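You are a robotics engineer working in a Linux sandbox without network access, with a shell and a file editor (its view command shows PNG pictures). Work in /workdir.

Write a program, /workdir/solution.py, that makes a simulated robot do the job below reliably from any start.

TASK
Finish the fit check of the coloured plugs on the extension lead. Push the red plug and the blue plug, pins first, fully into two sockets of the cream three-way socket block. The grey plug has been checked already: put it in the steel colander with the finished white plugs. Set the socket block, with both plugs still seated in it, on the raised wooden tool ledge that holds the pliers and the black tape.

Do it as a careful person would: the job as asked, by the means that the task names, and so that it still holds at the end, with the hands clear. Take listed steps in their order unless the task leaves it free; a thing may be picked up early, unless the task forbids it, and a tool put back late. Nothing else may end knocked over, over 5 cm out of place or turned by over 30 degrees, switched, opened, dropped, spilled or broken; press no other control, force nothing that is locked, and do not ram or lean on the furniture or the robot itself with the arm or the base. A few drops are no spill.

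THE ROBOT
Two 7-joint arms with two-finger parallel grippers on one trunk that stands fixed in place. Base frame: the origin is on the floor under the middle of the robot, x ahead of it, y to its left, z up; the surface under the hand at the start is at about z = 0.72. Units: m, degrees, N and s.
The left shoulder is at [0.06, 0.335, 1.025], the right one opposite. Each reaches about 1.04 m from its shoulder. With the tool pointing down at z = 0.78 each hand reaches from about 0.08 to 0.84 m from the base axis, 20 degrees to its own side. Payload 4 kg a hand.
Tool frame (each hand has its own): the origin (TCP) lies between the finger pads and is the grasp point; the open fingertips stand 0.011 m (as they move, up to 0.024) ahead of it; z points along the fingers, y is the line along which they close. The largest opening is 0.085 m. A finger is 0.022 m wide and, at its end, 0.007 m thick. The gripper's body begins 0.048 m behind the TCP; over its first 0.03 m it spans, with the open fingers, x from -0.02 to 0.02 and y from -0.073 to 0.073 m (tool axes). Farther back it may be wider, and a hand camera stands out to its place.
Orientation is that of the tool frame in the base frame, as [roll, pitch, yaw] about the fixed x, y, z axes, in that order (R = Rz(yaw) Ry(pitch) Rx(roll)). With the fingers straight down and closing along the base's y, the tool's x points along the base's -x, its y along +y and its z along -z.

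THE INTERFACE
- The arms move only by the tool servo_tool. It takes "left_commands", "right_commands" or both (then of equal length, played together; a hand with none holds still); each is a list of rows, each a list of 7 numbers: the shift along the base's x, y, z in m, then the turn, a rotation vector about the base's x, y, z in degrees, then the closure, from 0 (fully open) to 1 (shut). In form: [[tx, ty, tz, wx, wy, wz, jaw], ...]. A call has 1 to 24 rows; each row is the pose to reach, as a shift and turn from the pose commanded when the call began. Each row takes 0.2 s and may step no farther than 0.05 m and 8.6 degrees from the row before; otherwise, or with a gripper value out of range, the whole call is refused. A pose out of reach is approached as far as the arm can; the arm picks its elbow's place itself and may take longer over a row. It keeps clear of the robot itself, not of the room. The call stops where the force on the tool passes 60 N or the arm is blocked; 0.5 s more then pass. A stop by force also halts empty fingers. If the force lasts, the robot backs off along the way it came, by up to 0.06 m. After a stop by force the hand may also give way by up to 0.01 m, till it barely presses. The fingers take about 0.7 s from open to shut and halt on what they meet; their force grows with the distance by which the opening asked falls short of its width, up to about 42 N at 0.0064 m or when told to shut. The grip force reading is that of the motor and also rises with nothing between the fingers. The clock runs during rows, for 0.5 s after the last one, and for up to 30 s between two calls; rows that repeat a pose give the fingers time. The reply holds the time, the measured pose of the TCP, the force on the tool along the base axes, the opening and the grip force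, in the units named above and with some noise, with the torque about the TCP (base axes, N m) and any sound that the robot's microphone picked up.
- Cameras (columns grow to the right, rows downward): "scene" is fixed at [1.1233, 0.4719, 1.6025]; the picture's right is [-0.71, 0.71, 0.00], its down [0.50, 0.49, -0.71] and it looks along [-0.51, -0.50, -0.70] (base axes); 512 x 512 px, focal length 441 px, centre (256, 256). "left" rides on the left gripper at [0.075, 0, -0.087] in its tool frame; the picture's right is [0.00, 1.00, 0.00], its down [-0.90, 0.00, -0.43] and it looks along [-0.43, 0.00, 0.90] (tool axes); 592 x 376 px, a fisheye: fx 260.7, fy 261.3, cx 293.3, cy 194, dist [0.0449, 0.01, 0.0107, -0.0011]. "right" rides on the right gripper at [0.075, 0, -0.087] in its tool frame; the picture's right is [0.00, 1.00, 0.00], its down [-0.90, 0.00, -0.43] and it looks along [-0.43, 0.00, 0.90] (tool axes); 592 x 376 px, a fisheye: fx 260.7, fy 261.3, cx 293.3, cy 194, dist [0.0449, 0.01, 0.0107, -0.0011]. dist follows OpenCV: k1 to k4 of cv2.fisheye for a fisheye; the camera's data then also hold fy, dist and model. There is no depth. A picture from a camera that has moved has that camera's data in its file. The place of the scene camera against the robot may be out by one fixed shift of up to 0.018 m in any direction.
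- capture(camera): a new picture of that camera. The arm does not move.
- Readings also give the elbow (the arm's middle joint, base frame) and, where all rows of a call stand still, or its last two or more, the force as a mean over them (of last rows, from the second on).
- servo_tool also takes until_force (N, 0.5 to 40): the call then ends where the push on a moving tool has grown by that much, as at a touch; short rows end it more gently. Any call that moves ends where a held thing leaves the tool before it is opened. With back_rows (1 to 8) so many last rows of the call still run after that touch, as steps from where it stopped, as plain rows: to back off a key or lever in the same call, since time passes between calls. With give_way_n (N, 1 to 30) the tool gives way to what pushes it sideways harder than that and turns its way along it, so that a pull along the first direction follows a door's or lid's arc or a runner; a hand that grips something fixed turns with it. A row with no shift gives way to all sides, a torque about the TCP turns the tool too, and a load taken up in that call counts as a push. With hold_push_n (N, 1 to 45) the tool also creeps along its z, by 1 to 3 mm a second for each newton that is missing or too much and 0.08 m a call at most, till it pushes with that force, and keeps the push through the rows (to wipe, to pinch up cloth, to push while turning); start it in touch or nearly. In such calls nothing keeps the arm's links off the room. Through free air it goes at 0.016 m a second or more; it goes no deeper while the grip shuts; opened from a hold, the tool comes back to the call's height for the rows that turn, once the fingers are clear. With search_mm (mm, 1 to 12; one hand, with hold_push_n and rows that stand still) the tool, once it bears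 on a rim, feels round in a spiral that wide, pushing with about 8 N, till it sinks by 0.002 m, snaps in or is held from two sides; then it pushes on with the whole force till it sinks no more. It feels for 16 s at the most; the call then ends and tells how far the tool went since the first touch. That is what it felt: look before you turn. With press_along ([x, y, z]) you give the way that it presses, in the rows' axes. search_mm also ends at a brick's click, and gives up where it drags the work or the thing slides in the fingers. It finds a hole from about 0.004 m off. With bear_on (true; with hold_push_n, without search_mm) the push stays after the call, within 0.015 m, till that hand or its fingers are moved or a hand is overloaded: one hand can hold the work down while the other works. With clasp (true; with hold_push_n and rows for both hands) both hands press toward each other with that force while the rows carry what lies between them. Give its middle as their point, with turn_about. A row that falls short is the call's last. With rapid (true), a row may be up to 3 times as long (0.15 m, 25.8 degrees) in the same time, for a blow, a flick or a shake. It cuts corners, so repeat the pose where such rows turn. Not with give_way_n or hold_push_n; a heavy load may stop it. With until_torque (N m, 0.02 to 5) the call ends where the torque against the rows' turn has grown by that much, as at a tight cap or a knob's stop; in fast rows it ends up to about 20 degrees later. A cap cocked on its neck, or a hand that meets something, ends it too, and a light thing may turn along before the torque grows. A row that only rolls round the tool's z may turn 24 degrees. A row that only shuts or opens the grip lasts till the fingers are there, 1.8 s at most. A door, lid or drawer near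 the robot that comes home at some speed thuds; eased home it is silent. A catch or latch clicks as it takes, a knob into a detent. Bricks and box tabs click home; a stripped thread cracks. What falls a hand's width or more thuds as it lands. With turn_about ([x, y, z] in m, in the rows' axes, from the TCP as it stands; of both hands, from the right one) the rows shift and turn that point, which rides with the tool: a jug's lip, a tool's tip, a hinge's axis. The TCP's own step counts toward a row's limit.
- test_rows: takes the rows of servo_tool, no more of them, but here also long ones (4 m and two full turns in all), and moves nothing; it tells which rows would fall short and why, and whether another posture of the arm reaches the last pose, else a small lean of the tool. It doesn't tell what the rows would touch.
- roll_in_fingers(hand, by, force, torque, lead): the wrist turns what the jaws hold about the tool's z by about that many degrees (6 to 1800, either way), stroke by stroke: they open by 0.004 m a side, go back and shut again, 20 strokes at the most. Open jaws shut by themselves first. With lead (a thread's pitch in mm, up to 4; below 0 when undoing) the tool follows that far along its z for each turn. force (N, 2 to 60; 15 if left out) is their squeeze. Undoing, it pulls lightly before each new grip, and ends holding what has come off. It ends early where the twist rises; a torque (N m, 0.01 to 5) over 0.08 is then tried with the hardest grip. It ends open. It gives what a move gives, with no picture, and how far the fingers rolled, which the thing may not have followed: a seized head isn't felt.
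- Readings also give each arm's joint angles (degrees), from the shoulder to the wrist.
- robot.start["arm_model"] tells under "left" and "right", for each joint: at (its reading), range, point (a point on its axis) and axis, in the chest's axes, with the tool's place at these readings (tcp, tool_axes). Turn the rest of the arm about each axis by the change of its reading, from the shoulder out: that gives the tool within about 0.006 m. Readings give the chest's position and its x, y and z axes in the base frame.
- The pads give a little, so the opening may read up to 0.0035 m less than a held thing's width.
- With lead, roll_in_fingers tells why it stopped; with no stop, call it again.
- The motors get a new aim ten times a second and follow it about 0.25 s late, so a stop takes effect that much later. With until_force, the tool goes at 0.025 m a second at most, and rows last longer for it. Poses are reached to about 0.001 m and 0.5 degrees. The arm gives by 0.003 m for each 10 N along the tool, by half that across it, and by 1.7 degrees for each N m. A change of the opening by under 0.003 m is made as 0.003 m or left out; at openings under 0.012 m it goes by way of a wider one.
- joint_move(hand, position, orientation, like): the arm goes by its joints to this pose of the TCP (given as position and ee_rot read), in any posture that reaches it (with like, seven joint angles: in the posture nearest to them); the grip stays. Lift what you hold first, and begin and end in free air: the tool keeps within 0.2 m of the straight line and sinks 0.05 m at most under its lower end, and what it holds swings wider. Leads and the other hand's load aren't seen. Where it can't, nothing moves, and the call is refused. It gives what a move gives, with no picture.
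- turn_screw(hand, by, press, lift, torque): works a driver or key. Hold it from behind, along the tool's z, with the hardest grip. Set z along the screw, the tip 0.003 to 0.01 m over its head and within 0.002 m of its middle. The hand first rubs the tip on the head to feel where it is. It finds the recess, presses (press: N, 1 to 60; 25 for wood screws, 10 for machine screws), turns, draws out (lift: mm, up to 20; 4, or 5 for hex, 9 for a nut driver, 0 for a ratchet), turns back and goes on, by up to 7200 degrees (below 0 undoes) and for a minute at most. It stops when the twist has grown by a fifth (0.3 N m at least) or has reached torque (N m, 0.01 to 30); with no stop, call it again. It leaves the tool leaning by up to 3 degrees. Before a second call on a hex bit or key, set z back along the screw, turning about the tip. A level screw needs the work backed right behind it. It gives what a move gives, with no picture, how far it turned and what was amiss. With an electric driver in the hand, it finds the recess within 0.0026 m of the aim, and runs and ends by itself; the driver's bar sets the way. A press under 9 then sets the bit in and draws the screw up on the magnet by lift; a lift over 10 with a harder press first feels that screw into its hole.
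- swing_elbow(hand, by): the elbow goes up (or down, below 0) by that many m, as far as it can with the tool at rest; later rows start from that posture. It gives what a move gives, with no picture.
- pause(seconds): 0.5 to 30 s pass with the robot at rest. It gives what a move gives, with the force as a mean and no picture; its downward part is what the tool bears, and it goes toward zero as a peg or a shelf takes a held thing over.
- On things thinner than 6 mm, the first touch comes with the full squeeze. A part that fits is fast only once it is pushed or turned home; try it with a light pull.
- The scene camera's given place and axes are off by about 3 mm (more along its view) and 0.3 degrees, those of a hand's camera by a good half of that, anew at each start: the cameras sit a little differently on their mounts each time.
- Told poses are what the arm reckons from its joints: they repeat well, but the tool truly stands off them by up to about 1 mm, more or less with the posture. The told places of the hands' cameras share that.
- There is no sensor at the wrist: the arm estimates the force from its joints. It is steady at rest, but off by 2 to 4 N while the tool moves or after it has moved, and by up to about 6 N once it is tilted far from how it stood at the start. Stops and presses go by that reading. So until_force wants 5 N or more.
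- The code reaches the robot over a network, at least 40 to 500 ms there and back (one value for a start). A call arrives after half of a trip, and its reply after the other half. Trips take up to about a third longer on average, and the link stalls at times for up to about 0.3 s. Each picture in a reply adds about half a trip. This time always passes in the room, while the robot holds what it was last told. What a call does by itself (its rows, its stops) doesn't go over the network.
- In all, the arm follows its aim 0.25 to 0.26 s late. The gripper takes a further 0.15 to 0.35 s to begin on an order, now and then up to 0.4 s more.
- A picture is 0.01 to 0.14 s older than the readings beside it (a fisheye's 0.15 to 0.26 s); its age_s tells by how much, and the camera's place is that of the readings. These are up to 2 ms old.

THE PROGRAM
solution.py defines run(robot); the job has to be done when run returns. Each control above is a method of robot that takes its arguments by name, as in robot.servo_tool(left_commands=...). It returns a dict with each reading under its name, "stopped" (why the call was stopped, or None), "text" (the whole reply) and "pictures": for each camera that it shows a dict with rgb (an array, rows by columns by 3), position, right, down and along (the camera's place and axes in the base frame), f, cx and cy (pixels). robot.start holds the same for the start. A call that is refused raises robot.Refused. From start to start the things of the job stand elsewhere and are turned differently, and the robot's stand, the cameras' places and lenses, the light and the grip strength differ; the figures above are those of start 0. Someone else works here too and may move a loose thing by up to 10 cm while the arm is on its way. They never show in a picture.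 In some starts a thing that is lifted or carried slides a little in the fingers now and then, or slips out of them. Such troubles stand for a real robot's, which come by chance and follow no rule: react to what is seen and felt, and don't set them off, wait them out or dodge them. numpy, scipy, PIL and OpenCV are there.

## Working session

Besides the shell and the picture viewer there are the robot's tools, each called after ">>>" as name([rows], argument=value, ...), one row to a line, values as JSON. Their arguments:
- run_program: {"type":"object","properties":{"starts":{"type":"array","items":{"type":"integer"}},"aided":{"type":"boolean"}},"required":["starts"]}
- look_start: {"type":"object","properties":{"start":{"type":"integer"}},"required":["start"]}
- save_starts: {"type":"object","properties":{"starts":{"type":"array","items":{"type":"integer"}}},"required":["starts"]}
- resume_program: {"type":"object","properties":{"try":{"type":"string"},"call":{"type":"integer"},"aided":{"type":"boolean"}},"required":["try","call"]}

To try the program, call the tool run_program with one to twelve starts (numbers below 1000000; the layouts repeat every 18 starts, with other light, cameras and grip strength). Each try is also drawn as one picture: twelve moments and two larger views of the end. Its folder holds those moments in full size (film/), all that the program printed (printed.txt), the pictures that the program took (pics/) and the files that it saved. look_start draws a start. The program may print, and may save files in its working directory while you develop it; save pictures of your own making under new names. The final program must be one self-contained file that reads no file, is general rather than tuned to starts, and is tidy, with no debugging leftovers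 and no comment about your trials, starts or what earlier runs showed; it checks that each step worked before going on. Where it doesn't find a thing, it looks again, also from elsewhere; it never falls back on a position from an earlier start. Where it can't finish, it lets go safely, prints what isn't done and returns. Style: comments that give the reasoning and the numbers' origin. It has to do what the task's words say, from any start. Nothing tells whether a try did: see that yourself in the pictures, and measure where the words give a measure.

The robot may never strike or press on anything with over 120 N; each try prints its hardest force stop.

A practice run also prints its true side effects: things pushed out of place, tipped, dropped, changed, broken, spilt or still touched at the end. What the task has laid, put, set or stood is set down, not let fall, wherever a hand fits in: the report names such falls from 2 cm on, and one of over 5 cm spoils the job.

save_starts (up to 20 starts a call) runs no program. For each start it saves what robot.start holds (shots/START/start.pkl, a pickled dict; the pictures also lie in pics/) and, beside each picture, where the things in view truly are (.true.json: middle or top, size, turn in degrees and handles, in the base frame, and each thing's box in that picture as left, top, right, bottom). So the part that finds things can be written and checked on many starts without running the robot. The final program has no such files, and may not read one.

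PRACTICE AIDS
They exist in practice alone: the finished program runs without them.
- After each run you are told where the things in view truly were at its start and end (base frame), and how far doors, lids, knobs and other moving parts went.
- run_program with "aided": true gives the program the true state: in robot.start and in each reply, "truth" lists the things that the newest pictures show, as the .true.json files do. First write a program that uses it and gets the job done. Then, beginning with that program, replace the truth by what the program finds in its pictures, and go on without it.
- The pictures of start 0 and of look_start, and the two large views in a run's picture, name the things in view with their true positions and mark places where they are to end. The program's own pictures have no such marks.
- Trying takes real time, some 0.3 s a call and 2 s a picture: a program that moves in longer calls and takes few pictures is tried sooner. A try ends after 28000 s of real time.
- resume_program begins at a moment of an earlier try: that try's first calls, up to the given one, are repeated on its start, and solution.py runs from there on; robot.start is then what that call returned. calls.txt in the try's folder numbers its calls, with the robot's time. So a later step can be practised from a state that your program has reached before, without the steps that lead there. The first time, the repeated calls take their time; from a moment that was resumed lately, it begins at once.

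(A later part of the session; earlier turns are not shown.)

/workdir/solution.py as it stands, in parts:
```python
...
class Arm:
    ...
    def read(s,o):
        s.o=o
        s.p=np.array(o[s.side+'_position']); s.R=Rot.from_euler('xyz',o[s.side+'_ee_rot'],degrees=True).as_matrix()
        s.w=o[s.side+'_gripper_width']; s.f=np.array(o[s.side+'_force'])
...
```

```bash
cd /workdir; cat > dev/aided.py <<'EOF'
import numpy as np, pickle, cv2
from scipy.spatial.transform import Rotation as Rot
np.set_printoptions(precision=4,suppress=True,linewidth=200)
UP=np.array([0,0,1.])
def turn(v): return Rot.from_rotvec(v,degrees=True).as_matrix()
def heading(a): return np.array([np.cos(np.radians(a)),np.sin(np.radians(a)),0])
def attitude(az,tilt=(0,0)): return turn([tilt[0],tilt[1],0])@turn([0,0,az-180])@np.diag([-1.,1,-1])
def leaning(az,lean): return turn(lean*heading(az-90))@attitude(az)
def split(R):
    ax=np.cross(-UP,R[:,2]); s=np.linalg.norm(ax); t=ax/(s+1e-12)*np.degrees(np.arctan2(s,-R[2,2]))
    x=turn(-t)@R[:,0]; return np.degrees(np.arctan2(x[1],x[0])),t[:2]
def wrap(a,c=0,period=360): return (a-c+period/2)%period-period/2+c
def jawfor(w): return float(np.clip(1-w/0.085,0,1))
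def extra(o): return [l for l in o['text'].split('\n') if not l.startswith(('left_','right_','chest','t:','left joints','right joints'))]
class Arm:
    def __init__(s,job,side,mid): s.job=job; s.side=side; s.mid=mid; s.jaw=0.; s.sync(); s.az=wrap(split(s.R)[0],mid)
    @property
    def pos(s): return np.array(s.job.o[s.side+'_position'])
    @property
    def rot(s): return Rot.from_euler('xyz',s.job.o[s.side+'_ee_rot'],degrees=True).as_matrix()
    @property
    def w(s): return s.job.o[s.side+'_gripper_width']
    @property
    def f(s): return np.array(s.job.o[s.side+'_force'])
    def sync(s): s.p,s.R=s.pos,s.rot
    def send(s,poses,**kw):
        rows=[[*map(float,p-s.p),*map(float,Rot.from_matrix(R@s.R.T).as_rotvec(degrees=True)),s.jaw] for p,R in poses]
        o=s.job.o=s.job.robot.servo_tool(**{s.side+'_commands':rows},**kw)
        e=extra(o)
        if e and not(o['stopped'] and 'as much as was asked' in o['stopped']): print('  !',o['t'],e)
        if o['stopped'] or 'out of reach' in o['text']: s.sync(); ok=False
        else: s.p,s.R=poses[-1]; ok=True
        s.az=wrap(split(s.R)[0],s.az if not ok else s.azs)
        return ok
    def move(s,p=None,R=None,step=0.04,hold=0,**kw):
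        p=s.p if p is None else np.array(p,float)
        a0,t0=s.az,split(s.R)[1]
        if R is None: a1,t1=a0,t0
        else:
            a1,t1=split(R); a1=wrap(a1,a0)
            if abs(a1-s.mid)>200: a1=wrap(a1,s.mid)
        n=max(1,int(np.ceil(max(np.linalg.norm(p-s.p)/step,(abs(a1-a0)+np.linalg.norm(t1-t0))/8.2))))
        p0=s.p; ks=list(np.arange(1,n+1)/n)+[1.]*hold
        for i in range(0,len(ks),20):
            c=ks[i:i+20]; s.azs=a0+(a1-a0)*c[-1]
            if not s.send([(p0+(p-p0)*k,attitude(a0+(a1-a0)*k,t0+(t1-t0)*k)) for k in c],**kw): return False
        return True
    def grip(s,w,n=2): s.jaw=jawfor(w); s.azs=s.az; s.send([(s.p,s.R)]*n)
    def home(s,p,az,like):
        s.job.o=s.job.robot.joint_move(hand=s.side,position=list(p),orientation=[180,0,wrap(az)],like=like); s.sync(); s.az=wrap(split(s.R)[0],az)
    def show(s,tag): print(' ',tag,s.side,s.job.o['t'],s.pos,'e',np.round((s.pos-s.p)*1e3,1),'f',s.f,'w',s.w,'q',[round(v) for v in s.job.o[s.side+'_joint angles']])
class Job:
    def __init__(s,robot):
        s.robot=robot; s.o=robot.start; s.L=Arm(s,'left',315); s.R=Arm(s,'right',20); s.T={}; s.log=[]; s.note(robot.start)
    def note(s,o):
        for t in o['truth']:
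            old=s.T.get(t['name'])
            s.T[t['name']]=t
    def snap(s,cam,tag,name=None):
        o=s.robot.capture(camera=cam); s.note(o); s.log.append(dict(tag=tag,cam=cam,pic=o['pictures'][cam],truth=o['truth'],read={k:v for k,v in o.items() if k.startswith(('left_','right_'))}))
        if name:
            t=s.T[name]; a=s.L if cam=='left' else s.R
            print('  snap',tag,name,t['centre'],t['yaw'],t['tilt'],'in tool',np.round(a.rot.T@(t['centre']-a.pos)*1e3,1), '' if any(x['name']==name for x in o['truth']) else 'UNSEEN')
            return t
    def pick(s,arm,name,R=None,along=0.0):
        for _ in range(4):
            t=s.T[name]; c=np.array(t['centre']); az=t['yaw']-90
            RR=attitude(az) if R is None else R
            g=c+heading(az)*along; g[2]=0.7255
            P=g-RR[:,2]*0.0235+UP*0.011*abs(RR[2,0])
            arm.jaw=jawfor(0.040)
            arm.move(P+UP*0.085,RR); arm.move(P+UP*0.045,RR); t=s.snap(arm.side,'hover',name)
            if np.linalg.norm(np.array(t['centre'])-c)>0.002: print('  MOVED'); continue
            ok=arm.move(P,RR,step=0.005,until_force=6); t=s.snap(arm.side,'at',name)
            if np.linalg.norm(np.array(t['centre'])-c)>0.003: print('  MOVED late'); arm.move(P+UP*0.05); continue
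            if not ok: arm.show('touched early')
            arm.grip(0,3); arm.show('closed'); arm.move(arm.p+UP*0.05); s.snap(arm.side,'lifted',name)
            if 0.025<arm.w<0.032: return
            print('  LOST',arm.w)
    def plug(s,name,side):
        L,R=s.L,s.R
        for _ in range(3):
            s.pick(L,name)
            RL=leaning(135,-52); H=np.array([0.52,-0.07,0.83])
            L.move(H-RL@[0.010,0,0.0215],RL); L.show('ho'); s.snap('left','ho',name)
            if L.w<0.025: print('  LOST on the way'); L.move([0.5,0.05,0.9],attitude(180)); s.snap('left','survey',name); continue
            a=RL[:,0]; RR=np.array([RL[:,1],RL[:,2],a]).T; P=H-a*0.0275
            R.jaw=jawfor(0.036); R.move(P-a*0.06,RR); s.snap('right','pre',name)
            R.move(P,RR,step=0.015); R.grip(0,3); R.show('took'); L.grip(0.05); L.move(L.p-RL[:,2]*0.06); s.snap('right','held',name); s.snap('left','held')
            L.move([0.45,0.15,0.95],attitude(180))
            done=False
            for _ in range(4):
                b=s.T['three-way socket block']; az=wrap(b['yaw'],30,180); RR=attitude(az)
                S=np.array(b['centre'])+heading(b['yaw']+90)*0.028*side; S[2]=0.741
                R.move(S+UP*(0.045+0.045),RR); t=s.snap('right','over',name)
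                if R.w<0.012: break
                if np.linalg.norm(np.array(s.T['three-way socket block']['centre'])-b['centre'])>0.002: print('  BLOCK MOVED',s.T['three-way socket block']); continue
                off=R.rot.T@(t['centre']-R.pos); off[1]=0; P=S-RR@(off+[0,0,0.027])
                R.move(P+UP*0.004,step=0.015); s.snap('right','near',name)
                if np.linalg.norm(np.array(s.T['three-way socket block']['centre'])-b['centre'])>0.002: print('  BLOCK MOVED late'); R.move(P+UP*0.05); continue
                R.move(P-UP*0.022,step=0.002,until_force=7); print('  depth',round((P[2]-R.pos[2])*1e3,1))
                if P[2]-R.pos[2]<0.012:
                    s.snap('right','blocked',name); R.azs=R.az; R.send([(R.p,R.R)]*3,hold_push_n=10,search_mm=4); print('  depth',round((P[2]-R.pos[2])*1e3,1))
                R.sync(); P=R.p; R.move(P-UP*0.014,step=0.003,hold=2); R.show('push'); R.move(P,step=0.005)
                R.grip(0.03); R.move(P+UP*0.055); s.snap('right','seated',name); done=True; break
            R.move([0.55,-0.25,0.93],attitude(0)); s.snap('right','survey')
            if done: return
            print('  LOST in right')
    def grey(s):
        R=s.R; name='grey plug'
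        t=s.T[name]; az=wrap(t['yaw']-90,0,180); RR=leaning(az,20); s.pick(R,name,RR)
        c=np.array(s.T['steel colander']['centre']); RR=leaning(0,20)
        R.move([R.p[0],R.p[1],0.88]); R.move([c[0]-0.06,c[1],0.96],RR); s.snap('right','colander',name)
        c=np.array(s.T['steel colander']['centre'])
        R.move([c[0]-0.02,c[1],0.88],RR); s.snap('right','colander2',name); R.move([c[0]-0.02,c[1],0.80],RR)
        R.move([c[0]-0.02,c[1],0.745],RR,step=0.003,until_force=5); R.show('down'); R.grip(0.04); R.move(R.p+UP*0.12); s.snap('right','placed',name)
        R.move([0.55,-0.2,0.95],attitude(0)); s.snap('right','survey')
    def grab(s,arm,mid):
        name='three-way socket block'
        for _ in range(3):
            b=s.T[name]; c=np.array(b['centre']); az=wrap(b['yaw']-90,mid,180); RR=attitude(az); P=np.r_[c[:2],0.749]
            arm.jaw=jawfor(0.055); arm.move(P+UP*0.12,RR); arm.move(P+UP*0.065,RR); t=s.snap(arm.side,'bhover',name)
            if np.linalg.norm(np.array(t['centre'])-c)>0.003: print('  BLOCK MOVED'); continue
            arm.move(P,step=0.005,until_force=6); s.snap(arm.side,'bat',name); arm.grip(0,3); arm.show('closed'); return az,b['yaw']-90
    def block(s):
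        L,R=s.L,s.R; name='three-way socket block'; top=np.array(s.T['tool ledge']['top'])
        L.move([0.55,0.2,1.0],attitude(180)); s.snap('left','ledge'); L.move([0.55,0.3,1.0],attitude(180)); s.snap('left','ledge')
        c=np.array(s.T[name]['centre'])
        if np.linalg.norm(c[:2]-[0.06,0.335])>0.69:
            s.grab(R,0); R.move(R.p+UP*0.012); R.move([top[0]-0.09,top[1]-0.35,R.p[2]],step=0.02); s.snap('right','bheld',name)
            R.move(R.p-UP*0.02,step=0.003,until_force=6); R.grip(0.055); R.move(R.p+UP*0.08); s.snap('right','bput',name)
        R.move([0.5,-0.33,0.98],attitude(0))
        cord=s.T[name]['yaw']-90; cord=wrap(cord,225)
        az,_=s.grab(L,cord if cord>170 else cord+180)
        RR=attitude(az+270-cord)
        L.move(L.p+UP*0.03); s.snap('left','bheld',name)
        L.move([top[0]-0.1,top[1]-0.21,0.80],RR,step=0.025); s.snap('left','bheld',name)
        L.move([top[0]-0.1,top[1]-0.19,0.86],step=0.025)
        L.move([top[0]-0.097,top[1]+0.005,0.86],step=0.025); s.snap('left','bheld',name); L.show('over ledge')
        L.move(L.p-UP*0.04,step=0.003,until_force=6); L.show('down'); L.grip(0.055); L.move(L.p+UP*0.09); s.snap('left','bdone',name)
        L.move(L.p+UP*0.06)
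def run(robot):
    j=Job(robot)
    try:
        j.L.home([0.45,0.15,1.0],180,[5,25,-30,85,12,75,145]); j.R.home([0.5,-0.2,1.0],0,[15,25,-5,85,3,70,-20])
        j.L.show('home'); j.R.show('home'); j.snap('left','survey'); j.snap('right','survey')
        print('red'); j.plug('red plug',1); print('blue'); j.plug('blue plug',-1); print('grey'); j.grey(); print('block'); j.block()
    finally:
        pickle.dump(j.log,open('log.pkl','wb'))
EOF
cp dev/aided.py solution.py
```

```text
(no output)
```

>>> run_program(starts=[1], aided=true)

```text
start 1: the program ran to its end; ended at 142 s after 109 calls; force stops 0; side effects: none; picture: runs/007_start1/film.png
truly, at the start (base frame, m): red plug middle [0.5, 0.025, 0.727], turned -90.0 degrees; three-way socket block middle [0.489, -0.186, 0.73], turned 26.0 degrees; blue plug middle [0.5, -0.075, 0.727], turned -90.0 degrees; grey plug middle [0.55, -0.3, 0.727], turned -90.0 degrees; steel colander middle [0.775, -0.194, 0.763], turned -117.0 degrees; tool ledge top [0.6, 0.275, 0.805], turned -90.0 degrees; pliers handle middle [0.597, 0.244, 0.81], turned to 0.0 degrees (shut 0.0, open 36.0); steel pliers middle [0.602, 0.232, 0.809], turned -90.0 degrees; insulating tape roll middle [0.664, 0.271, 0.814], turned -70.0 degrees; glass cup middle [0.716, 0.239, 0.839], turned -90.0 degrees; black screwdriver middle [0.616, 0.32, 0.814], turned 95.0 degrees; plug cover middle [0.683, 0.07, 0.731], turned 48.0 degrees; white plug middle [0.737, 0.07, 0.761], turned 172.0 degrees; extension cord middle [0.477, 0.033, 0.698]; lead plug middle [0.683, 0.07, 0.724], turned 48.0 degrees; left box flap middle [0.797, 0.149, 0.79], turned to 204.0 degrees (shut 0.0, open 204.0)
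truly, at the end (base frame, m): red plug middle [0.504, 0.308, 0.836], turned -179.0 degrees; three-way socket block middle [0.504, 0.28, 0.815], turned 1.0 degrees; blue plug middle [0.504, 0.252, 0.836], turned -179.0 degrees; grey plug middle [0.76, -0.194, 0.744], turned -92.0 degrees; steel colander middle [0.775, -0.194, 0.763], turned -117.0 degrees; tool ledge top [0.6, 0.275, 0.805], turned -90.0 degrees; pliers handle middle [0.597, 0.244, 0.81], turned to 0.0 degrees (shut 0.0, open 36.0); steel pliers middle [0.602, 0.232, 0.809], turned -90.0 degrees; black screwdriver middle [0.616, 0.32, 0.814], turned 95.0 degrees; insulating tape roll middle [0.664, 0.271, 0.814], turned -70.0 degrees; glass cup middle [0.716, 0.239, 0.839], turned -90.0 degrees; green plug middle [0.53, -0.45, 0.727], turned -90.0 degrees; extension cord middle [0.482, 0.101, 0.714]; orange tester screwdriver middle [0.66, -0.484, 0.726], turned 0.0 degrees; white plug middle [0.747, -0.25, 0.737], turned 85.0 degrees; white plug middle [0.728, -0.209, 0.733], turned -151.0 degrees
truly, parts that move: pliers handle turns from 0 (shut) to 36 (open) degrees: 0 at the start, 0 to 0 on the way, 0 at the end; left box flap turns from 0 (shut) to 204 (open) degrees: 204 at the start, 204 to 204 on the way, 204 at the end; right box flap turns from 0 (shut) to 212 (open) degrees: 212 at the start, 212 to 212 on the way, 212 at the end
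ft 63.8 [ 0.513  -0.0626  0.8522] e [ 0.6 -0.2  1.1] f [ 0.9 -0.5 -0.1] w 0.0284 q [67, 47, 42, 125, 33, -48, 137]
  snap ho blue plug [0.524, -0.074, 0.838] -135.0 38 in tool [ 1.5 -0.3 21.2] 
  snap pre blue plug [0.524, -0.074, 0.838] -135.0 38 in tool [-0.1 -0.5 78.2] 
  took right 70.7 [ 0.5321 -0.0826  0.852 ] e [ 0.1 -0.6  0.3] f [1.4 0.2 1.7] w 0.0151 q [2, 58, -19, 65, -16, 79, 36]
  snap held blue plug [0.524, -0.074, 0.838] -135.0 38 in tool [ 0.4 -0.6 18.2] 
  snap over blue plug [0.502, -0.212, 0.814] -154.0 0 in tool [-0.1  0.1 17.7] 
  snap near blue plug [0.503, -0.212, 0.772] -154.0 0 in tool [ 0.3  0.3 17.5] 
  depth 16.5
  push right 86.1 [ 0.5029 -0.2115  0.7692] e [ 0.8  0.4 14. ] f [-6.  -2.4 28.5] w 0.0149 q [15, 42, 0, 104, 0, 34, 12]
  snap seated blue plug [0.503, -0.212, 0.751] -154.0 0 in tool [-0.1  0.9 73.4] 
grey
  snap hover grey plug [0.55, -0.3, 0.727] -90.0 90 in tool [-15.9   0.3  67.2] 
  snap at grey plug [0.55, -0.3, 0.727] -90.0 90 in tool [-1.1  0.4 25. ] 
  closed right 99.4 [ 0.5426 -0.2994  0.7513] e [ 0.6  0.6 -0. ] f [-1.3  1.3  0.7] w 0.0284 q [7, 41, 3, 120, -5, -1, 0]
  snap lifted grey plug [0.55, -0.3, 0.778] -90.0 90 in tool [-1.1  0.1 24.4] 
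  snap colander grey plug [0.723, -0.194, 0.936] -90.0 90 in tool [-1.  -0.4 24.1] 
  snap colander2 grey plug [0.764, -0.193, 0.856] -90.0 90 in tool [-0.5 -0.1 25. ] 
  down right 108.8 [ 0.7556 -0.1944  0.7715] e [0. 0. 0.] f [-0.2  1.3 -0.6] w 0.0284 q [17, 57, 9, 70, -4, 33, -11]
  snap placed grey plug [0.76, -0.194, 0.744] -92.0 82 in tool [-45.8   0.1 139.9] 
block
  snap bhover three-way socket block [0.491, -0.186, 0.73] 26.0 0 in tool [ 0.1  0.7 84.6] 
  snap bat three-way socket block [0.491, -0.186, 0.73] 26.0 0 in tool [-0.7  0.3 18.9] 
  closed left 127.6 [ 0.4916 -0.1859  0.7494] e [0.6 0.1 0.4] f [ 1.7 -1.2  0.9] w 0.0367 q [70, 79, 70, 49, 112, -83, -140]
  snap bheld three-way socket block [0.492, -0.186, 0.76] 26.0 0 in tool [ 0.6  0.2 19.3] 
  snap bheld three-way socket block [0.501, 0.065, 0.782] 1.0 0 in tool [ 0.  -0.4 18.6] 
  snap bheld three-way socket block [0.503, 0.28, 0.841] 1.0 0 in tool [ 0.1 -0.2 18.8] 
  over ledge left 134.8 [0.5028 0.2801 0.8598] e [-0.2  0.1 -0.2] f [ 1.   0.2 -0.9] w 0.0367 q [50, 52, 77, 104, 125, -71, -47]
  down left 137.8 [0.5039 0.2802 0.8343] e [0. 0. 0.] f [0.3 0.7 0. ] w 0.0367 q [49, 54, 74, 105, 123, -68, -46]
  snap bdone three-way socket block [0.504, 0.28, 0.815] 1.0 0 in tool [ -0.4   0.4 109.7]
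```

```bash
cd /workdir; cat runs/007_start1/printed.txt | cut -c1-220 | head -60
```

```text
  home left 10.6 [0.45   0.15   1.0003] e [ 0.3 -0.1  0.2] f [ 0.   0.3 -0.6] w 0.0853 q [3, 22, -31, 91, 12, 70, 144]
  home right 10.6 [ 0.4999 -0.2     1.0003] e [0. 0. 0.] f [-1.3  0.9  0.5] w 0.0853 q [13, 23, -5, 86, 2, 71, -18]
red
  snap hover red plug [0.5, 0.025, 0.727] -90.0 90 in tool [ 0.1 -0.3 67.1] 
  snap at red plug [0.5, 0.025, 0.727] -90.0 90 in tool [ 0.8 -0.7 22.2] 
  closed left 19.3 [0.5008 0.0255 0.7494] e [0.8 0.5 0.4] f [0.2 1.7 2.4] w 0.0284 q [22, 53, -22, 87, 25, 45, 126]
  snap lifted red plug [0.499, 0.025, 0.777] -91.0 91 in tool [ 1.1 -0.2 22.4] 
  ho left 23.4 [ 0.5127 -0.0618  0.8519] e [0.3 0.6 0.8] f [-0.6  1.  -1. ] w 0.0284 q [56, 42, 25, 125, 25, -42, 153]
  snap ho red plug [0.525, -0.074, 0.837] -135.0 38 in tool [ 1.2  0.  22.8] 
  snap pre red plug [0.524, -0.075, 0.837] -136.0 38 in tool [-1.2 -0.2 78.1] 
  took right 29.5 [ 0.5324 -0.082   0.8512] e [ 0.4 -0.  -0.5] f [ 4.1 -0.1  3.4] w 0.0149 q [0, 58, -23, 65, -13, 78, 34]
  snap held red plug [0.524, -0.074, 0.837] -136.0 38 in tool [-0.3  0.  18.3] 
  snap over red plug [0.477, -0.161, 0.813] -154.0 1 in tool [-0.4 -0.  18.3] 
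  snap near red plug [0.477, -0.161, 0.772] -154.0 1 in tool [-0.6  0.7 17.8] 
  depth 16.7
  push right 44.3 [ 0.4776 -0.1601  0.7692] e [ 0.5  0.3 13.6] f [-4.4 -1.3 29.7] w 0.0149 q [20, 42, -3, 105, 3, 34, 1]
  snap seated red plug [0.477, -0.161, 0.751] -154.0 0 in tool [-0.3  0.7 74.3] 
blue
  snap hover blue plug [0.5, -0.075, 0.727] -90.0 90 in tool [ 0.5 -0.1 68.2] 
  snap at blue plug [0.5, -0.075, 0.727] -90.0 90 in tool [ 0.8 -0.2 21.8] 
  closed left 59.2 [ 0.5007 -0.0748  0.7488] e [ 0.7  0.2 -0.2] f [0.1 1.1 0.4] w 0.0284 q [25, 63, -37, 71, 39, 58, 113]
  snap lifted blue plug [0.499, -0.075, 0.778] -90.0 90 in tool [ 1.  -0.2 21.3] 
  ho left 63.8 [ 0.513  -0.0626  0.8522] e [ 0.6 -0.2  1.1] f [ 0.9 -0.5 -0.1] w 0.0284 q [67, 47, 42, 125, 33, -48, 137]
  snap ho blue plug [0.524, -0.074, 0.838] -135.0 38 in tool [ 1.5 -0.3 21.2] 
  snap pre blue plug [0.524, -0.074, 0.838] -135.0 38 in tool [-0.1 -0.5 78.2] 
  took right 70.7 [ 0.5321 -0.0826  0.852 ] e [ 0.1 -0.6  0.3] f [1.4 0.2 1.7] w 0.0151 q [2, 58, -19, 65, -16, 79, 36]
  snap held blue plug [0.524, -0.074, 0.838] -135.0 38 in tool [ 0.4 -0.6 18.2] 
  snap over blue plug [0.502, -0.212, 0.814] -154.0 0 in tool [-0.1  0.1 17.7] 
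  snap near blue plug [0.503, -0.212, 0.772] -154.0 0 in tool [ 0.3  0.3 17.5] 
  depth 16.5
  push right 86.1 [ 0.5029 -0.2115  0.7692] e [ 0.8  0.4 14. ] f [-6.  -2.4 28.5] w 0.0149 q [15, 42, 0, 104, 0, 34, 12]
  snap seated blue plug [0.503, -0.212, 0.751] -154.0 0 in tool [-0.1  0.9 73.4] 
grey
  snap hover grey plug [0.55, -0.3, 0.727] -90.0 90 in tool [-15.9   0.3  67.2] 
  snap at grey plug [0.55, -0.3, 0.727] -90.0 90 in tool [-1.1  0.4 25. ] 
  closed right 99.4 [ 0.5426 -0.2994  0.7513] e [ 0.6  0.6 -0. ] f [-1.3  1.3  0.7] w 0.0284 q [7, 41, 3, 120, -5, -1, 0]
  snap lifted grey plug [0.55, -0.3, 0.778] -90.0 90 in tool [-1.1  0.1 24.4] 
  snap colander grey plug [0.723, -0.194, 0.936] -90.0 90 in tool [-1.  -0.4 24.1] 
  snap colander2 grey plug [0.764, -0.193, 0.856] -90.0 90 in tool [-0.5 -0.1 25. ] 
  down right 108.8 [ 0.7556 -0.1944  0.7715] e [0. 0. 0.] f [-0.2  1.3 -0.6] w 0.0284 q [17, 57, 9, 70, -4, 33, -11]
  snap placed grey plug [0.76, -0.194, 0.744] -92.0 82 in tool [-45.8   0.1 139.9] 
block
  snap bhover three-way socket block [0.491, -0.186, 0.73] 26.0 0 in tool [ 0.1  0.7 84.6] 
  snap bat three-way socket block [0.491, -0.186, 0.73] 26.0 0 in tool [-0.7  0.3 18.9] 
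  closed left 127.6 [ 0.4916 -0.1859  0.7494] e [0.6 0.1 0.4] f [ 1.7 -1.2  0.9] w 0.0367 q [70, 79, 70, 49, 112, -83, -140]
  snap bheld three-way socket block [0.492, -0.186, 0.76] 26.0 0 in tool [ 0.6  0.2 19.3] 
  snap bheld three-way socket block [0.501, 0.065, 0.782] 1.0 0 in tool [ 0.  -0.4 18.6] 
  snap bheld three-way socket block [0.503, 0.28, 0.841] 1.0 0 in tool [ 0.1 -0.2 18.8] 
  over ledge left 134.8 [0.5028 0.2801 0.8598] e [-0.2  0.1 -0.2] f [ 1.   0.2 -0.9] w 0.0367 q [50, 52, 77, 104, 125, -71, -47]
  down left 137.8 [0.5039 0.2802 0.8343] e [0. 0. 0.] f [0.3 0.7 0. ] w 0.0367 q [49, 54, 74, 105, 123, -68, -46]
  snap bdone three-way socket block [0.504, 0.28, 0.815] 1.0 0 in tool [ -0.4   0.4 109.7] 
```

View /workdir/runs/007_start1/film.png

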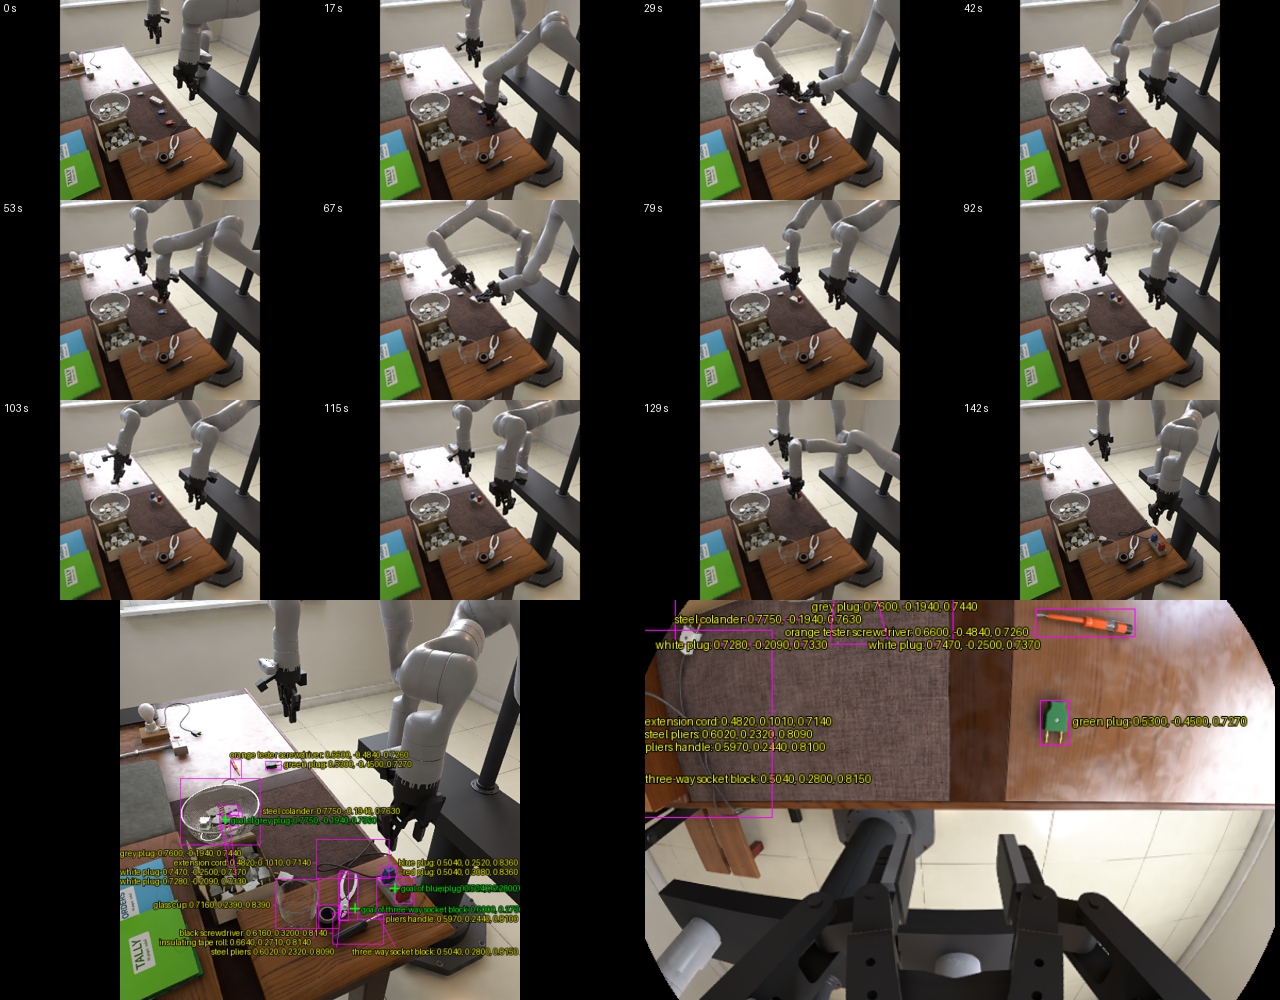

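```bash
cd /workdir; python3 - <<'EOF'
s=open('dev/aided.py').read()
s=s.replace("UP=np.array([0,0,1.])","UP=np.array([0,0,1.])\n_lines=[]\ndef print(*a): _lines.append(' '.join(str(x) for x in a))")
s=s.replace("            L.move([0.45,0.15,0.95],attitude(180))\n","            L.move([0.45,0.12,0.95],leaning(160,-20)); L.home([0.45,0.15,1.0],180,[5,25,-30,85,12,75,145])\n")
s=s.replace("        pickle.dump(j.log,open('log.pkl','wb'))","        pickle.dump(j.log,open('log.pkl','wb')); open('log.txt','w').write('\\n'.join(_lines))")
open('dev/aided.py','w').write(s)
EOF
cp dev/aided.py solution.py; df -h /workdir | tail -1; du -sh runs/007_start1
```

```text
/dev/vda        252G  1.5G   80G   2% /
44M	runs/007_start1
```

>>> run_program(starts=[18,20,24,28,29,33,26,30], aided=true)

```text
start 18: the program ran to its end; ended at 183 s after 124 calls; force stops 0; side effects: none; picture: runs/008_start18/film.png
truly, at the start (base frame, m): red plug middle [0.55, 0.025, 0.727], turned -90.0 degrees; three-way socket block middle [0.614, -0.169, 0.73], turned 22.0 degrees; blue plug middle [0.55, -0.075, 0.727], turned -90.0 degrees; grey plug middle [0.6, -0.3, 0.727], turned -90.0 degrees; steel colander middle [0.825, -0.194, 0.763], turned -117.0 degrees; tool ledge top [0.65, 0.275, 0.805], turned -90.0 degrees; pliers handle middle [0.647, 0.244, 0.81], turned to 0.0 degrees (shut 0.0, open 36.0); steel pliers middle [0.652, 0.232, 0.809], turned -90.0 degrees; green plug middle [0.58, -0.45, 0.727], turned -90.0 degrees; insulating tape roll middle [0.714, 0.271, 0.814], turned -70.0 degrees; black screwdriver middle [0.666, 0.32, 0.814], turned 95.0 degrees; glass cup middle [0.766, 0.239, 0.839], turned -90.0 degrees; extension cord middle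 [0.635, -0.029, 0.727]
truly, at the end (base frame, m): red plug middle [0.547, 0.305, 0.841], turned 180.0 degrees; three-way socket block middle [0.55, 0.278, 0.819], turned 0.0 degrees; blue plug middle [0.547, 0.249, 0.838], turned 179.0 degrees; grey plug middle [0.812, -0.193, 0.741], turned -94.0 degrees; steel colander middle [0.825, -0.194, 0.763], turned -117.0 degrees; tool ledge top [0.65, 0.275, 0.805], turned -90.0 degrees; pliers handle middle [0.647, 0.244, 0.81], turned to -0.0 degrees (shut 0.0, open 36.0); steel pliers middle [0.652, 0.232, 0.809], turned -90.0 degrees; black screwdriver middle [0.666, 0.32, 0.814], turned 95.0 degrees; extension cord middle [0.591, 0.19, 0.776]; insulating tape roll middle [0.714, 0.271, 0.814], turned -70.0 degrees; glass cup middle [0.766, 0.239, 0.839], turned -90.0 degrees; green plug middle [0.58, -0.45, 0.727], turned -90.0 degrees; stripped cord end middle [0.72, 0.083, 0.727], turned 48.0 degrees; orange tester screwdriver middle [0.71, -0.484, 0.726], turned 0.0 degrees; plug cover middle [0.733, 0.07, 0.731], turned 48.0 degrees
truly, parts that move: pliers handle turns from 0 (shut) to 36 (open) degrees: 0 at the start, 0 to 0 on the way, -0 at the end; right box flap turns from 0 (shut) to 212 (open) degrees: 212 at the start, 212 to 212 on the way, 212 at the end

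start 20: the program ran to its end; ended at 266 s after 187 calls; force stops 0; side effects: none; picture: runs/008_start20/film.png
truly, at the start (base frame, m): red plug middle [0.55, 0.075, 0.727], turned -90.0 degrees; three-way socket block middle [0.594, 0.026, 0.73], turned -92.0 degrees; blue plug middle [0.55, -0.025, 0.727], turned -90.0 degrees; grey plug middle [0.6, -0.25, 0.727], turned -90.0 degrees; steel colander middle [0.825, -0.144, 0.763], turned -117.0 degrees; tool ledge top [0.65, 0.325, 0.805], turned -90.0 degrees; pliers handle middle [0.647, 0.294, 0.81], turned to 0.0 degrees (shut 0.0, open 36.0); steel pliers middle [0.652, 0.282, 0.809], turned -90.0 degrees; insulating tape roll middle [0.714, 0.321, 0.814], turned -70.0 degrees; extension cord middle [0.538, 0.096, 0.698]; glass cup middle [0.766, 0.289, 0.839], turned -90.0 degrees; black screwdriver middle [0.666, 0.37, 0.814], turned 95.0 degrees; plug cover middle [0.733, 0.12, 0.731], turned 48.0 degrees; lead plug middle [0.733, 0.12, 0.724], turned 48.0 degrees; white plug middle [0.787, 0.12, 0.761], turned 172.0 degrees; white plug middle [0.789, 0.076, 0.746], turned 1.0 degrees
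truly, at the end (base frame, m): red plug middle [0.549, 0.088, 0.727], turned -87.0 degrees; three-way socket block middle [0.573, 0.34, 0.815], turned -7.0 degrees; blue plug middle [0.57, 0.312, 0.836], turned -6.0 degrees; grey plug middle [0.812, -0.144, 0.744], turned -93.0 degrees; steel colander middle [0.825, -0.144, 0.763], turned -117.0 degrees; tool ledge top [0.65, 0.325, 0.805], turned -90.0 degrees; pliers handle middle [0.647, 0.294, 0.81], turned to 0.0 degrees (shut 0.0, open 36.0); steel pliers middle [0.652, 0.282, 0.809], turned -90.0 degrees; black screwdriver middle [0.666, 0.37, 0.814], turned 95.0 degrees; insulating tape roll middle [0.714, 0.321, 0.814], turned -70.0 degrees; extension cord middle [0.515, 0.236, 0.769]; glass cup middle [0.766, 0.289, 0.839], turned -90.0 degrees; stripped cord end middle [0.616, 0.196, 0.757], turned -94.0 degrees; green plug middle [0.58, -0.4, 0.727], turned -90.0 degrees; lead plug middle [0.632, 0.195, 0.747], turned -94.0 degrees; plug cover middle [0.627, 0.195, 0.742], turned -94.0 degrees
truly, parts that move: pliers handle turns from 0 (shut) to 36 (open) degrees: 0 at the start, 0 to 0 on the way, 0 at the end; right box flap turns from 0 (shut) to 212 (open) degrees: 212 at the start, 212 to 212 on the way, 212 at the end

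start 24: the program ran to its end; ended at 158 s after 124 calls; force stops 0; side effects: none; picture: runs/008_start24/film.png
truly, at the start (base frame, m): red plug middle [0.55, 0.025, 0.727], turned -90.0 degrees; three-way socket block middle [0.605, -0.204, 0.73], turned -150.0 degrees; blue plug middle [0.55, -0.075, 0.727], turned -90.0 degrees; grey plug middle [0.6, -0.3, 0.727], turned -90.0 degrees; steel colander middle [0.825, -0.194, 0.763], turned -117.0 degrees; tool ledge top [0.65, 0.275, 0.805], turned -90.0 degrees; pliers handle middle [0.647, 0.244, 0.81], turned to 0.0 degrees (shut 0.0, open 36.0); steel pliers middle [0.652, 0.232, 0.809], turned -90.0 degrees; insulating tape roll middle [0.714, 0.271, 0.814], turned -70.0 degrees; black screwdriver middle [0.666, 0.32, 0.814], turned 95.0 degrees; glass cup middle [0.766, 0.239, 0.839], turned -90.0 degrees; extension cord middle [0.516, 0.072, 0.678]; plug cover middle [0.733, 0.07, 0.731], turned 48.0 degrees; lead plug middle [0.733, 0.07, 0.724], turned 48.0 degrees; white plug middle [0.787, 0.07, 0.761], turned 172.0 degrees; green plug middle [0.58, -0.45, 0.727], turned -90.0 degrees
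truly, at the end (base frame, m): red plug middle [0.552, 0.309, 0.836], turned 0.0 degrees; three-way socket block middle [0.553, 0.281, 0.815], turned -1.0 degrees; blue plug middle [0.553, 0.253, 0.836], turned 0.0 degrees; grey plug middle [0.813, -0.195, 0.744], turned -96.0 degrees; steel colander middle [0.825, -0.194, 0.763], turned -117.0 degrees; tool ledge top [0.65, 0.275, 0.805], turned -90.0 degrees; pliers handle middle [0.647, 0.244, 0.81], turned to 0.0 degrees (shut 0.0, open 36.0); steel pliers middle [0.652, 0.232, 0.809], turned -90.0 degrees; black screwdriver middle [0.666, 0.32, 0.814], turned 95.0 degrees; insulating tape roll middle [0.714, 0.271, 0.814], turned -70.0 degrees; glass cup middle [0.766, 0.239, 0.839], turned -90.0 degrees; green plug middle [0.58, -0.45, 0.727], turned -90.0 degrees; extension cord middle [0.513, 0.105, 0.689]; stripped cord end middle [0.718, 0.082, 0.727], turned 51.0 degrees; orange tester screwdriver middle [0.71, -0.484, 0.726], turned 0.0 degrees; plug cover middle [0.733, 0.07, 0.731], turned 51.0 degrees
truly, parts that move: pliers handle turns from 0 (shut) to 36 (open) degrees: 0 at the start, 0 to 0 on the way, 0 at the end; right box flap turns from 0 (shut) to 212 (open) degrees: 212 at the start, 212 to 212 on the way, 212 at the end

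start 28: the program ran to its end; ended at 157 s after 112 calls; force stops 0; side effects: none; picture: runs/008_start28/film.png
truly, at the start (base frame, m): red plug middle [0.55, 0.075, 0.727], turned -90.0 degrees; three-way socket block middle [0.626, 0.013, 0.73], turned -180.0 degrees; blue plug middle [0.55, -0.025, 0.727], turned -90.0 degrees; grey plug middle [0.6, -0.25, 0.727], turned -90.0 degrees; steel colander middle [0.825, -0.144, 0.763], turned -117.0 degrees; tool ledge top [0.65, 0.325, 0.805], turned -90.0 degrees; pliers handle middle [0.647, 0.294, 0.81], turned to 0.0 degrees (shut 0.0, open 36.0); steel pliers middle [0.652, 0.282, 0.809], turned -90.0 degrees; insulating tape roll middle [0.714, 0.321, 0.814], turned -70.0 degrees; extension cord middle [0.525, 0.183, 0.672]; black screwdriver middle [0.666, 0.37, 0.814], turned 95.0 degrees; glass cup middle [0.766, 0.289, 0.839], turned -90.0 degrees
truly, at the end (base frame, m): red plug middle [0.553, 0.358, 0.836], turned -1.0 degrees; three-way socket block middle [0.553, 0.33, 0.815], turned -2.0 degrees; blue plug middle [0.553, 0.302, 0.836], turned -1.0 degrees; grey plug middle [0.812, -0.143, 0.743], turned -92.0 degrees; steel colander middle [0.825, -0.144, 0.763], turned -117.0 degrees; tool ledge top [0.65, 0.325, 0.805], turned -90.0 degrees; pliers handle middle [0.647, 0.294, 0.81], turned to 0.0 degrees (shut 0.0, open 36.0); steel pliers middle [0.652, 0.282, 0.809], turned -90.0 degrees; black screwdriver middle [0.666, 0.37, 0.814], turned 95.0 degrees; insulating tape roll middle [0.714, 0.321, 0.814], turned -70.0 degrees; glass cup middle [0.766, 0.289, 0.839], turned -90.0 degrees; green plug middle [0.58, -0.4, 0.727], turned -90.0 degrees; extension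 cord middle [0.51, 0.191, 0.686]; orange tester screwdriver middle [0.71, -0.434, 0.726], turned 0.0 degrees; stripped cord end middle [0.719, 0.132, 0.727], turned 50.0 degrees; plug cover middle [0.733, 0.12, 0.731], turned 50.0 degrees
truly, parts that move: pliers handle turns from 0 (shut) to 36 (open) degrees: 0 at the start, 0 to 0 on the way, 0 at the end; right box flap turns from 0 (shut) to 212 (open) degrees: 212 at the start, 212 to 212 on the way, 212 at the end

start 29: the program ran to its end; ended at 167 s after 113 calls; force stops 0; side effects: none; picture: runs/008_start29/film.png
truly, at the start (base frame, m): red plug middle [0.55, 0.075, 0.727], turned -90.0 degrees; three-way socket block middle [0.496, -0.104, 0.73], turned 51.0 degrees; blue plug middle [0.55, -0.025, 0.727], turned -90.0 degrees; grey plug middle [0.6, -0.25, 0.727], turned -90.0 degrees; steel colander middle [0.825, -0.144, 0.763], turned -117.0 degrees; tool ledge top [0.65, 0.325, 0.805], turned -90.0 degrees; pliers handle middle [0.647, 0.294, 0.81], turned to 0.0 degrees (shut 0.0, open 36.0); steel pliers middle [0.652, 0.282, 0.809], turned -90.0 degrees; extension cord middle [0.518, 0.101, 0.689]; insulating tape roll middle [0.714, 0.321, 0.814], turned -70.0 degrees; black screwdriver middle [0.666, 0.37, 0.814], turned 95.0 degrees; glass cup middle [0.766, 0.289, 0.839], turned -90.0 degrees; plug cover middle [0.733, 0.12, 0.731], turned 48.0 degrees; lead plug middle [0.733, 0.12, 0.724], turned 48.0 degrees
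truly, at the end (base frame, m): red plug middle [0.553, 0.357, 0.836], turned -180.0 degrees; three-way socket block middle [0.554, 0.329, 0.815], turned 0.0 degrees; blue plug middle [0.541, -0.156, 0.727], turned -118.0 degrees; grey plug middle [0.813, -0.145, 0.744], turned -96.0 degrees; steel colander middle [0.825, -0.144, 0.763], turned -117.0 degrees; tool ledge top [0.65, 0.325, 0.805], turned -90.0 degrees; pliers handle middle [0.647, 0.294, 0.81], turned to -0.0 degrees (shut 0.0, open 36.0); steel pliers middle [0.652, 0.282, 0.809], turned -90.0 degrees; black screwdriver middle [0.666, 0.37, 0.814], turned 95.0 degrees; insulating tape roll middle [0.714, 0.321, 0.814], turned -70.0 degrees; glass cup middle [0.766, 0.289, 0.839], turned -90.0 degrees; green plug middle [0.58, -0.4, 0.727], turned -90.0 degrees; extension cord middle [0.524, 0.15, 0.701]; orange tester screwdriver middle [0.71, -0.434, 0.726], turned 0.0 degrees; stripped cord end middle [0.719, 0.132, 0.727], turned 49.0 degrees; plug cover middle [0.733, 0.12, 0.731], turned 49.0 degrees
truly, parts that move: pliers handle turns from 0 (shut) to 36 (open) degrees: 0 at the start, 0 to 0 on the way, -0 at the end; right box flap turns from 0 (shut) to 212 (open) degrees: 212 at the start, 212 to 212 on the way, 212 at the end

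start 33: the program ran to its end; ended at 154 s after 112 calls; force stops 0; side effects: none; picture: runs/008_start33/film.png
truly, at the start (base frame, m): red plug middle [0.5, 0.075, 0.727], turned -90.0 degrees; three-way socket block middle [0.463, -0.11, 0.73], turned -178.0 degrees; blue plug middle [0.5, -0.025, 0.727], turned -90.0 degrees; grey plug middle [0.55, -0.25, 0.727], turned -90.0 degrees; steel colander middle [0.775, -0.144, 0.763], turned -117.0 degrees; tool ledge top [0.6, 0.325, 0.805], turned -90.0 degrees; pliers handle middle [0.597, 0.294, 0.81], turned to 0.0 degrees (shut 0.0, open 36.0); steel pliers middle [0.602, 0.282, 0.809], turned -90.0 degrees; insulating tape roll middle [0.664, 0.321, 0.814], turned -70.0 degrees; glass cup middle [0.716, 0.289, 0.839], turned -90.0 degrees; black screwdriver middle [0.616, 0.37, 0.814], turned 95.0 degrees; plug cover middle [0.683, 0.12, 0.731], turned 48.0 degrees; white plug middle [0.737, 0.12, 0.761], turned 172.0 degrees; lead plug middle [0.683, 0.12, 0.724], turned 48.0 degrees; extension cord middle [0.464, 0.123, 0.678]; left box flap middle [0.797, 0.199, 0.79], turned to 204.0 degrees (shut 0.0, open 204.0)
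truly, at the end (base frame, m): red plug middle [0.502, 0.359, 0.836], turned -1.0 degrees; three-way socket block middle [0.503, 0.331, 0.817], turned -1.0 degrees; blue plug middle [0.502, 0.303, 0.838], turned -1.0 degrees; grey plug middle [0.762, -0.145, 0.744], turned -92.0 degrees; steel colander middle [0.775, -0.144, 0.763], turned -117.0 degrees; tool ledge top [0.6, 0.325, 0.805], turned -90.0 degrees; pliers handle middle [0.597, 0.294, 0.81], turned to 0.0 degrees (shut 0.0, open 36.0); steel pliers middle [0.602, 0.282, 0.809], turned -90.0 degrees; black screwdriver middle [0.616, 0.37, 0.814], turned 95.0 degrees; insulating tape roll middle [0.664, 0.321, 0.814], turned -70.0 degrees; green plug middle [0.53, -0.4, 0.727], turned -90.0 degrees; glass cup middle [0.716, 0.289, 0.839], turned -90.0 degrees; orange tester screwdriver middle [0.66, -0.434, 0.726], turned 0.0 degrees; extension cord middle [0.463, 0.155, 0.691]; white plug middle [0.747, -0.2, 0.737], turned 85.0 degrees; white plug middle [0.728, -0.159, 0.733], turned -151.0 degrees
truly, parts that move: pliers handle turns from 0 (shut) to 36 (open) degrees: 0 at the start, 0 to 0 on the way, 0 at the end; left box flap turns from 0 (shut) to 204 (open) degrees: 204 at the start, 204 to 204 on the way, 204 at the end; right box flap turns from 0 (shut) to 212 (open) degrees: 212 at the start, 212 to 212 on the way, 212 at the end

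start 26: the program ran to its end; ended at 183 s after 125 calls; force stops 0; side effects: none; picture: runs/008_start26/film.png
truly, at the start (base frame, m): red plug middle [0.55, 0.025, 0.727], turned -90.0 degrees; three-way socket block middle [0.603, -0.152, 0.73], turned 149.0 degrees; blue plug middle [0.55, -0.075, 0.727], turned -90.0 degrees; grey plug middle [0.6, -0.3, 0.727], turned -90.0 degrees; steel colander middle [0.825, -0.194, 0.763], turned -117.0 degrees; tool ledge top [0.65, 0.275, 0.805], turned -90.0 degrees; pliers handle middle [0.647, 0.244, 0.81], turned to 0.0 degrees (shut 0.0, open 36.0); steel pliers middle [0.652, 0.232, 0.809], turned -90.0 degrees; insulating tape roll middle [0.714, 0.271, 0.814], turned -70.0 degrees; black screwdriver middle [0.666, 0.32, 0.814], turned 95.0 degrees; glass cup middle [0.766, 0.239, 0.839], turned -90.0 degrees
truly, at the end (base frame, m): red plug middle [0.552, 0.31, 0.836], turned 0.0 degrees; three-way socket block middle [0.552, 0.282, 0.815], turned -1.0 degrees; blue plug middle [0.551, 0.254, 0.836], turned -2.0 degrees; grey plug middle [0.812, -0.194, 0.744], turned -92.0 degrees; steel colander middle [0.825, -0.194, 0.763], turned -117.0 degrees; tool ledge top [0.65, 0.275, 0.805], turned -90.0 degrees; pliers handle middle [0.647, 0.244, 0.81], turned to 0.0 degrees (shut 0.0, open 36.0); steel pliers middle [0.652, 0.232, 0.809], turned -90.0 degrees; black screwdriver middle [0.666, 0.32, 0.814], turned 95.0 degrees; insulating tape roll middle [0.714, 0.271, 0.814], turned -70.0 degrees; glass cup middle [0.766, 0.239, 0.839], turned -90.0 degrees; green plug middle [0.58, -0.45, 0.727], turned -90.0 degrees; extension cord middle [0.505, 0.139, 0.683]; stripped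 cord end middle [0.718, 0.082, 0.727], turned 51.0 degrees; orange tester screwdriver middle [0.71, -0.484, 0.726], turned 0.0 degrees; plug cover middle [0.732, 0.071, 0.731], turned 51.0 degrees
truly, parts that move: pliers handle turns from 0 (shut) to 36 (open) degrees: 0 at the start, 0 to 0 on the way, 0 at the end; right box flap turns from 0 (shut) to 212 (open) degrees: 212 at the start, 212 to 212 on the way, 212 at the end

start 30: the program ran to its end; ended at 160 s after 112 calls; force stops 0; side effects: none; picture: runs/008_start30/film.png
truly, at the start (base frame, m): red plug middle [0.5, 0.075, 0.727], turned -90.0 degrees; three-way socket block middle [0.469, -0.117, 0.73], turned 127.0 degrees; blue plug middle [0.5, -0.025, 0.727], turned -90.0 degrees; grey plug middle [0.55, -0.25, 0.727], turned -90.0 degrees; steel colander middle [0.775, -0.144, 0.763], turned -117.0 degrees; tool ledge top [0.6, 0.325, 0.805], turned -90.0 degrees; pliers handle middle [0.597, 0.294, 0.81], turned to 0.0 degrees (shut 0.0, open 36.0); steel pliers middle [0.602, 0.282, 0.809], turned -90.0 degrees; insulating tape roll middle [0.664, 0.321, 0.814], turned -70.0 degrees; glass cup middle [0.716, 0.289, 0.839], turned -90.0 degrees; black screwdriver middle [0.616, 0.37, 0.814], turned 95.0 degrees; extension cord middle [0.465, 0.136, 0.674]; green plug middle [0.53, -0.4, 0.727], turned -90.0 degrees; plug cover middle [0.683, 0.12, 0.731], turned 48.0 degrees
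truly, at the end (base frame, m): red plug middle [0.502, 0.357, 0.836], turned 0.0 degrees; three-way socket block middle [0.503, 0.329, 0.815], turned 1.0 degrees; blue plug middle [0.503, 0.3, 0.836], turned 0.0 degrees; grey plug middle [0.762, -0.143, 0.741], turned -94.0 degrees; steel colander middle [0.775, -0.144, 0.763], turned -117.0 degrees; tool ledge top [0.6, 0.325, 0.805], turned -90.0 degrees; pliers handle middle [0.597, 0.294, 0.81], turned to 0.0 degrees (shut 0.0, open 36.0); steel pliers middle [0.602, 0.282, 0.809], turned -90.0 degrees; black screwdriver middle [0.616, 0.37, 0.814], turned 95.0 degrees; insulating tape roll middle [0.664, 0.321, 0.814], turned -70.0 degrees; glass cup middle [0.716, 0.289, 0.839], turned -90.0 degrees; green plug middle [0.53, -0.4, 0.727], turned -90.0 degrees; orange tester screwdriver middle [0.66, -0.434, 0.726], turned 0.0 degrees; extension cord middle [0.465, 0.169, 0.686]; stripped cord end middle [0.67, 0.133, 0.727], turned 48.0 degrees; white plug middle [0.747, -0.2, 0.737], turned 85.0 degrees
truly, parts that move: pliers handle turns from 0 (shut) to 36 (open) degrees: 0 at the start, 0 to 0 on the way, 0 at the end; right box flap turns from 0 (shut) to 212 (open) degrees: 212 at the start, 212 to 212 on the way, 212 at the end; left box flap turns from 0 (shut) to 204 (open) degrees: 204 at the start, 204 to 204 on the way, 204 at the end
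```

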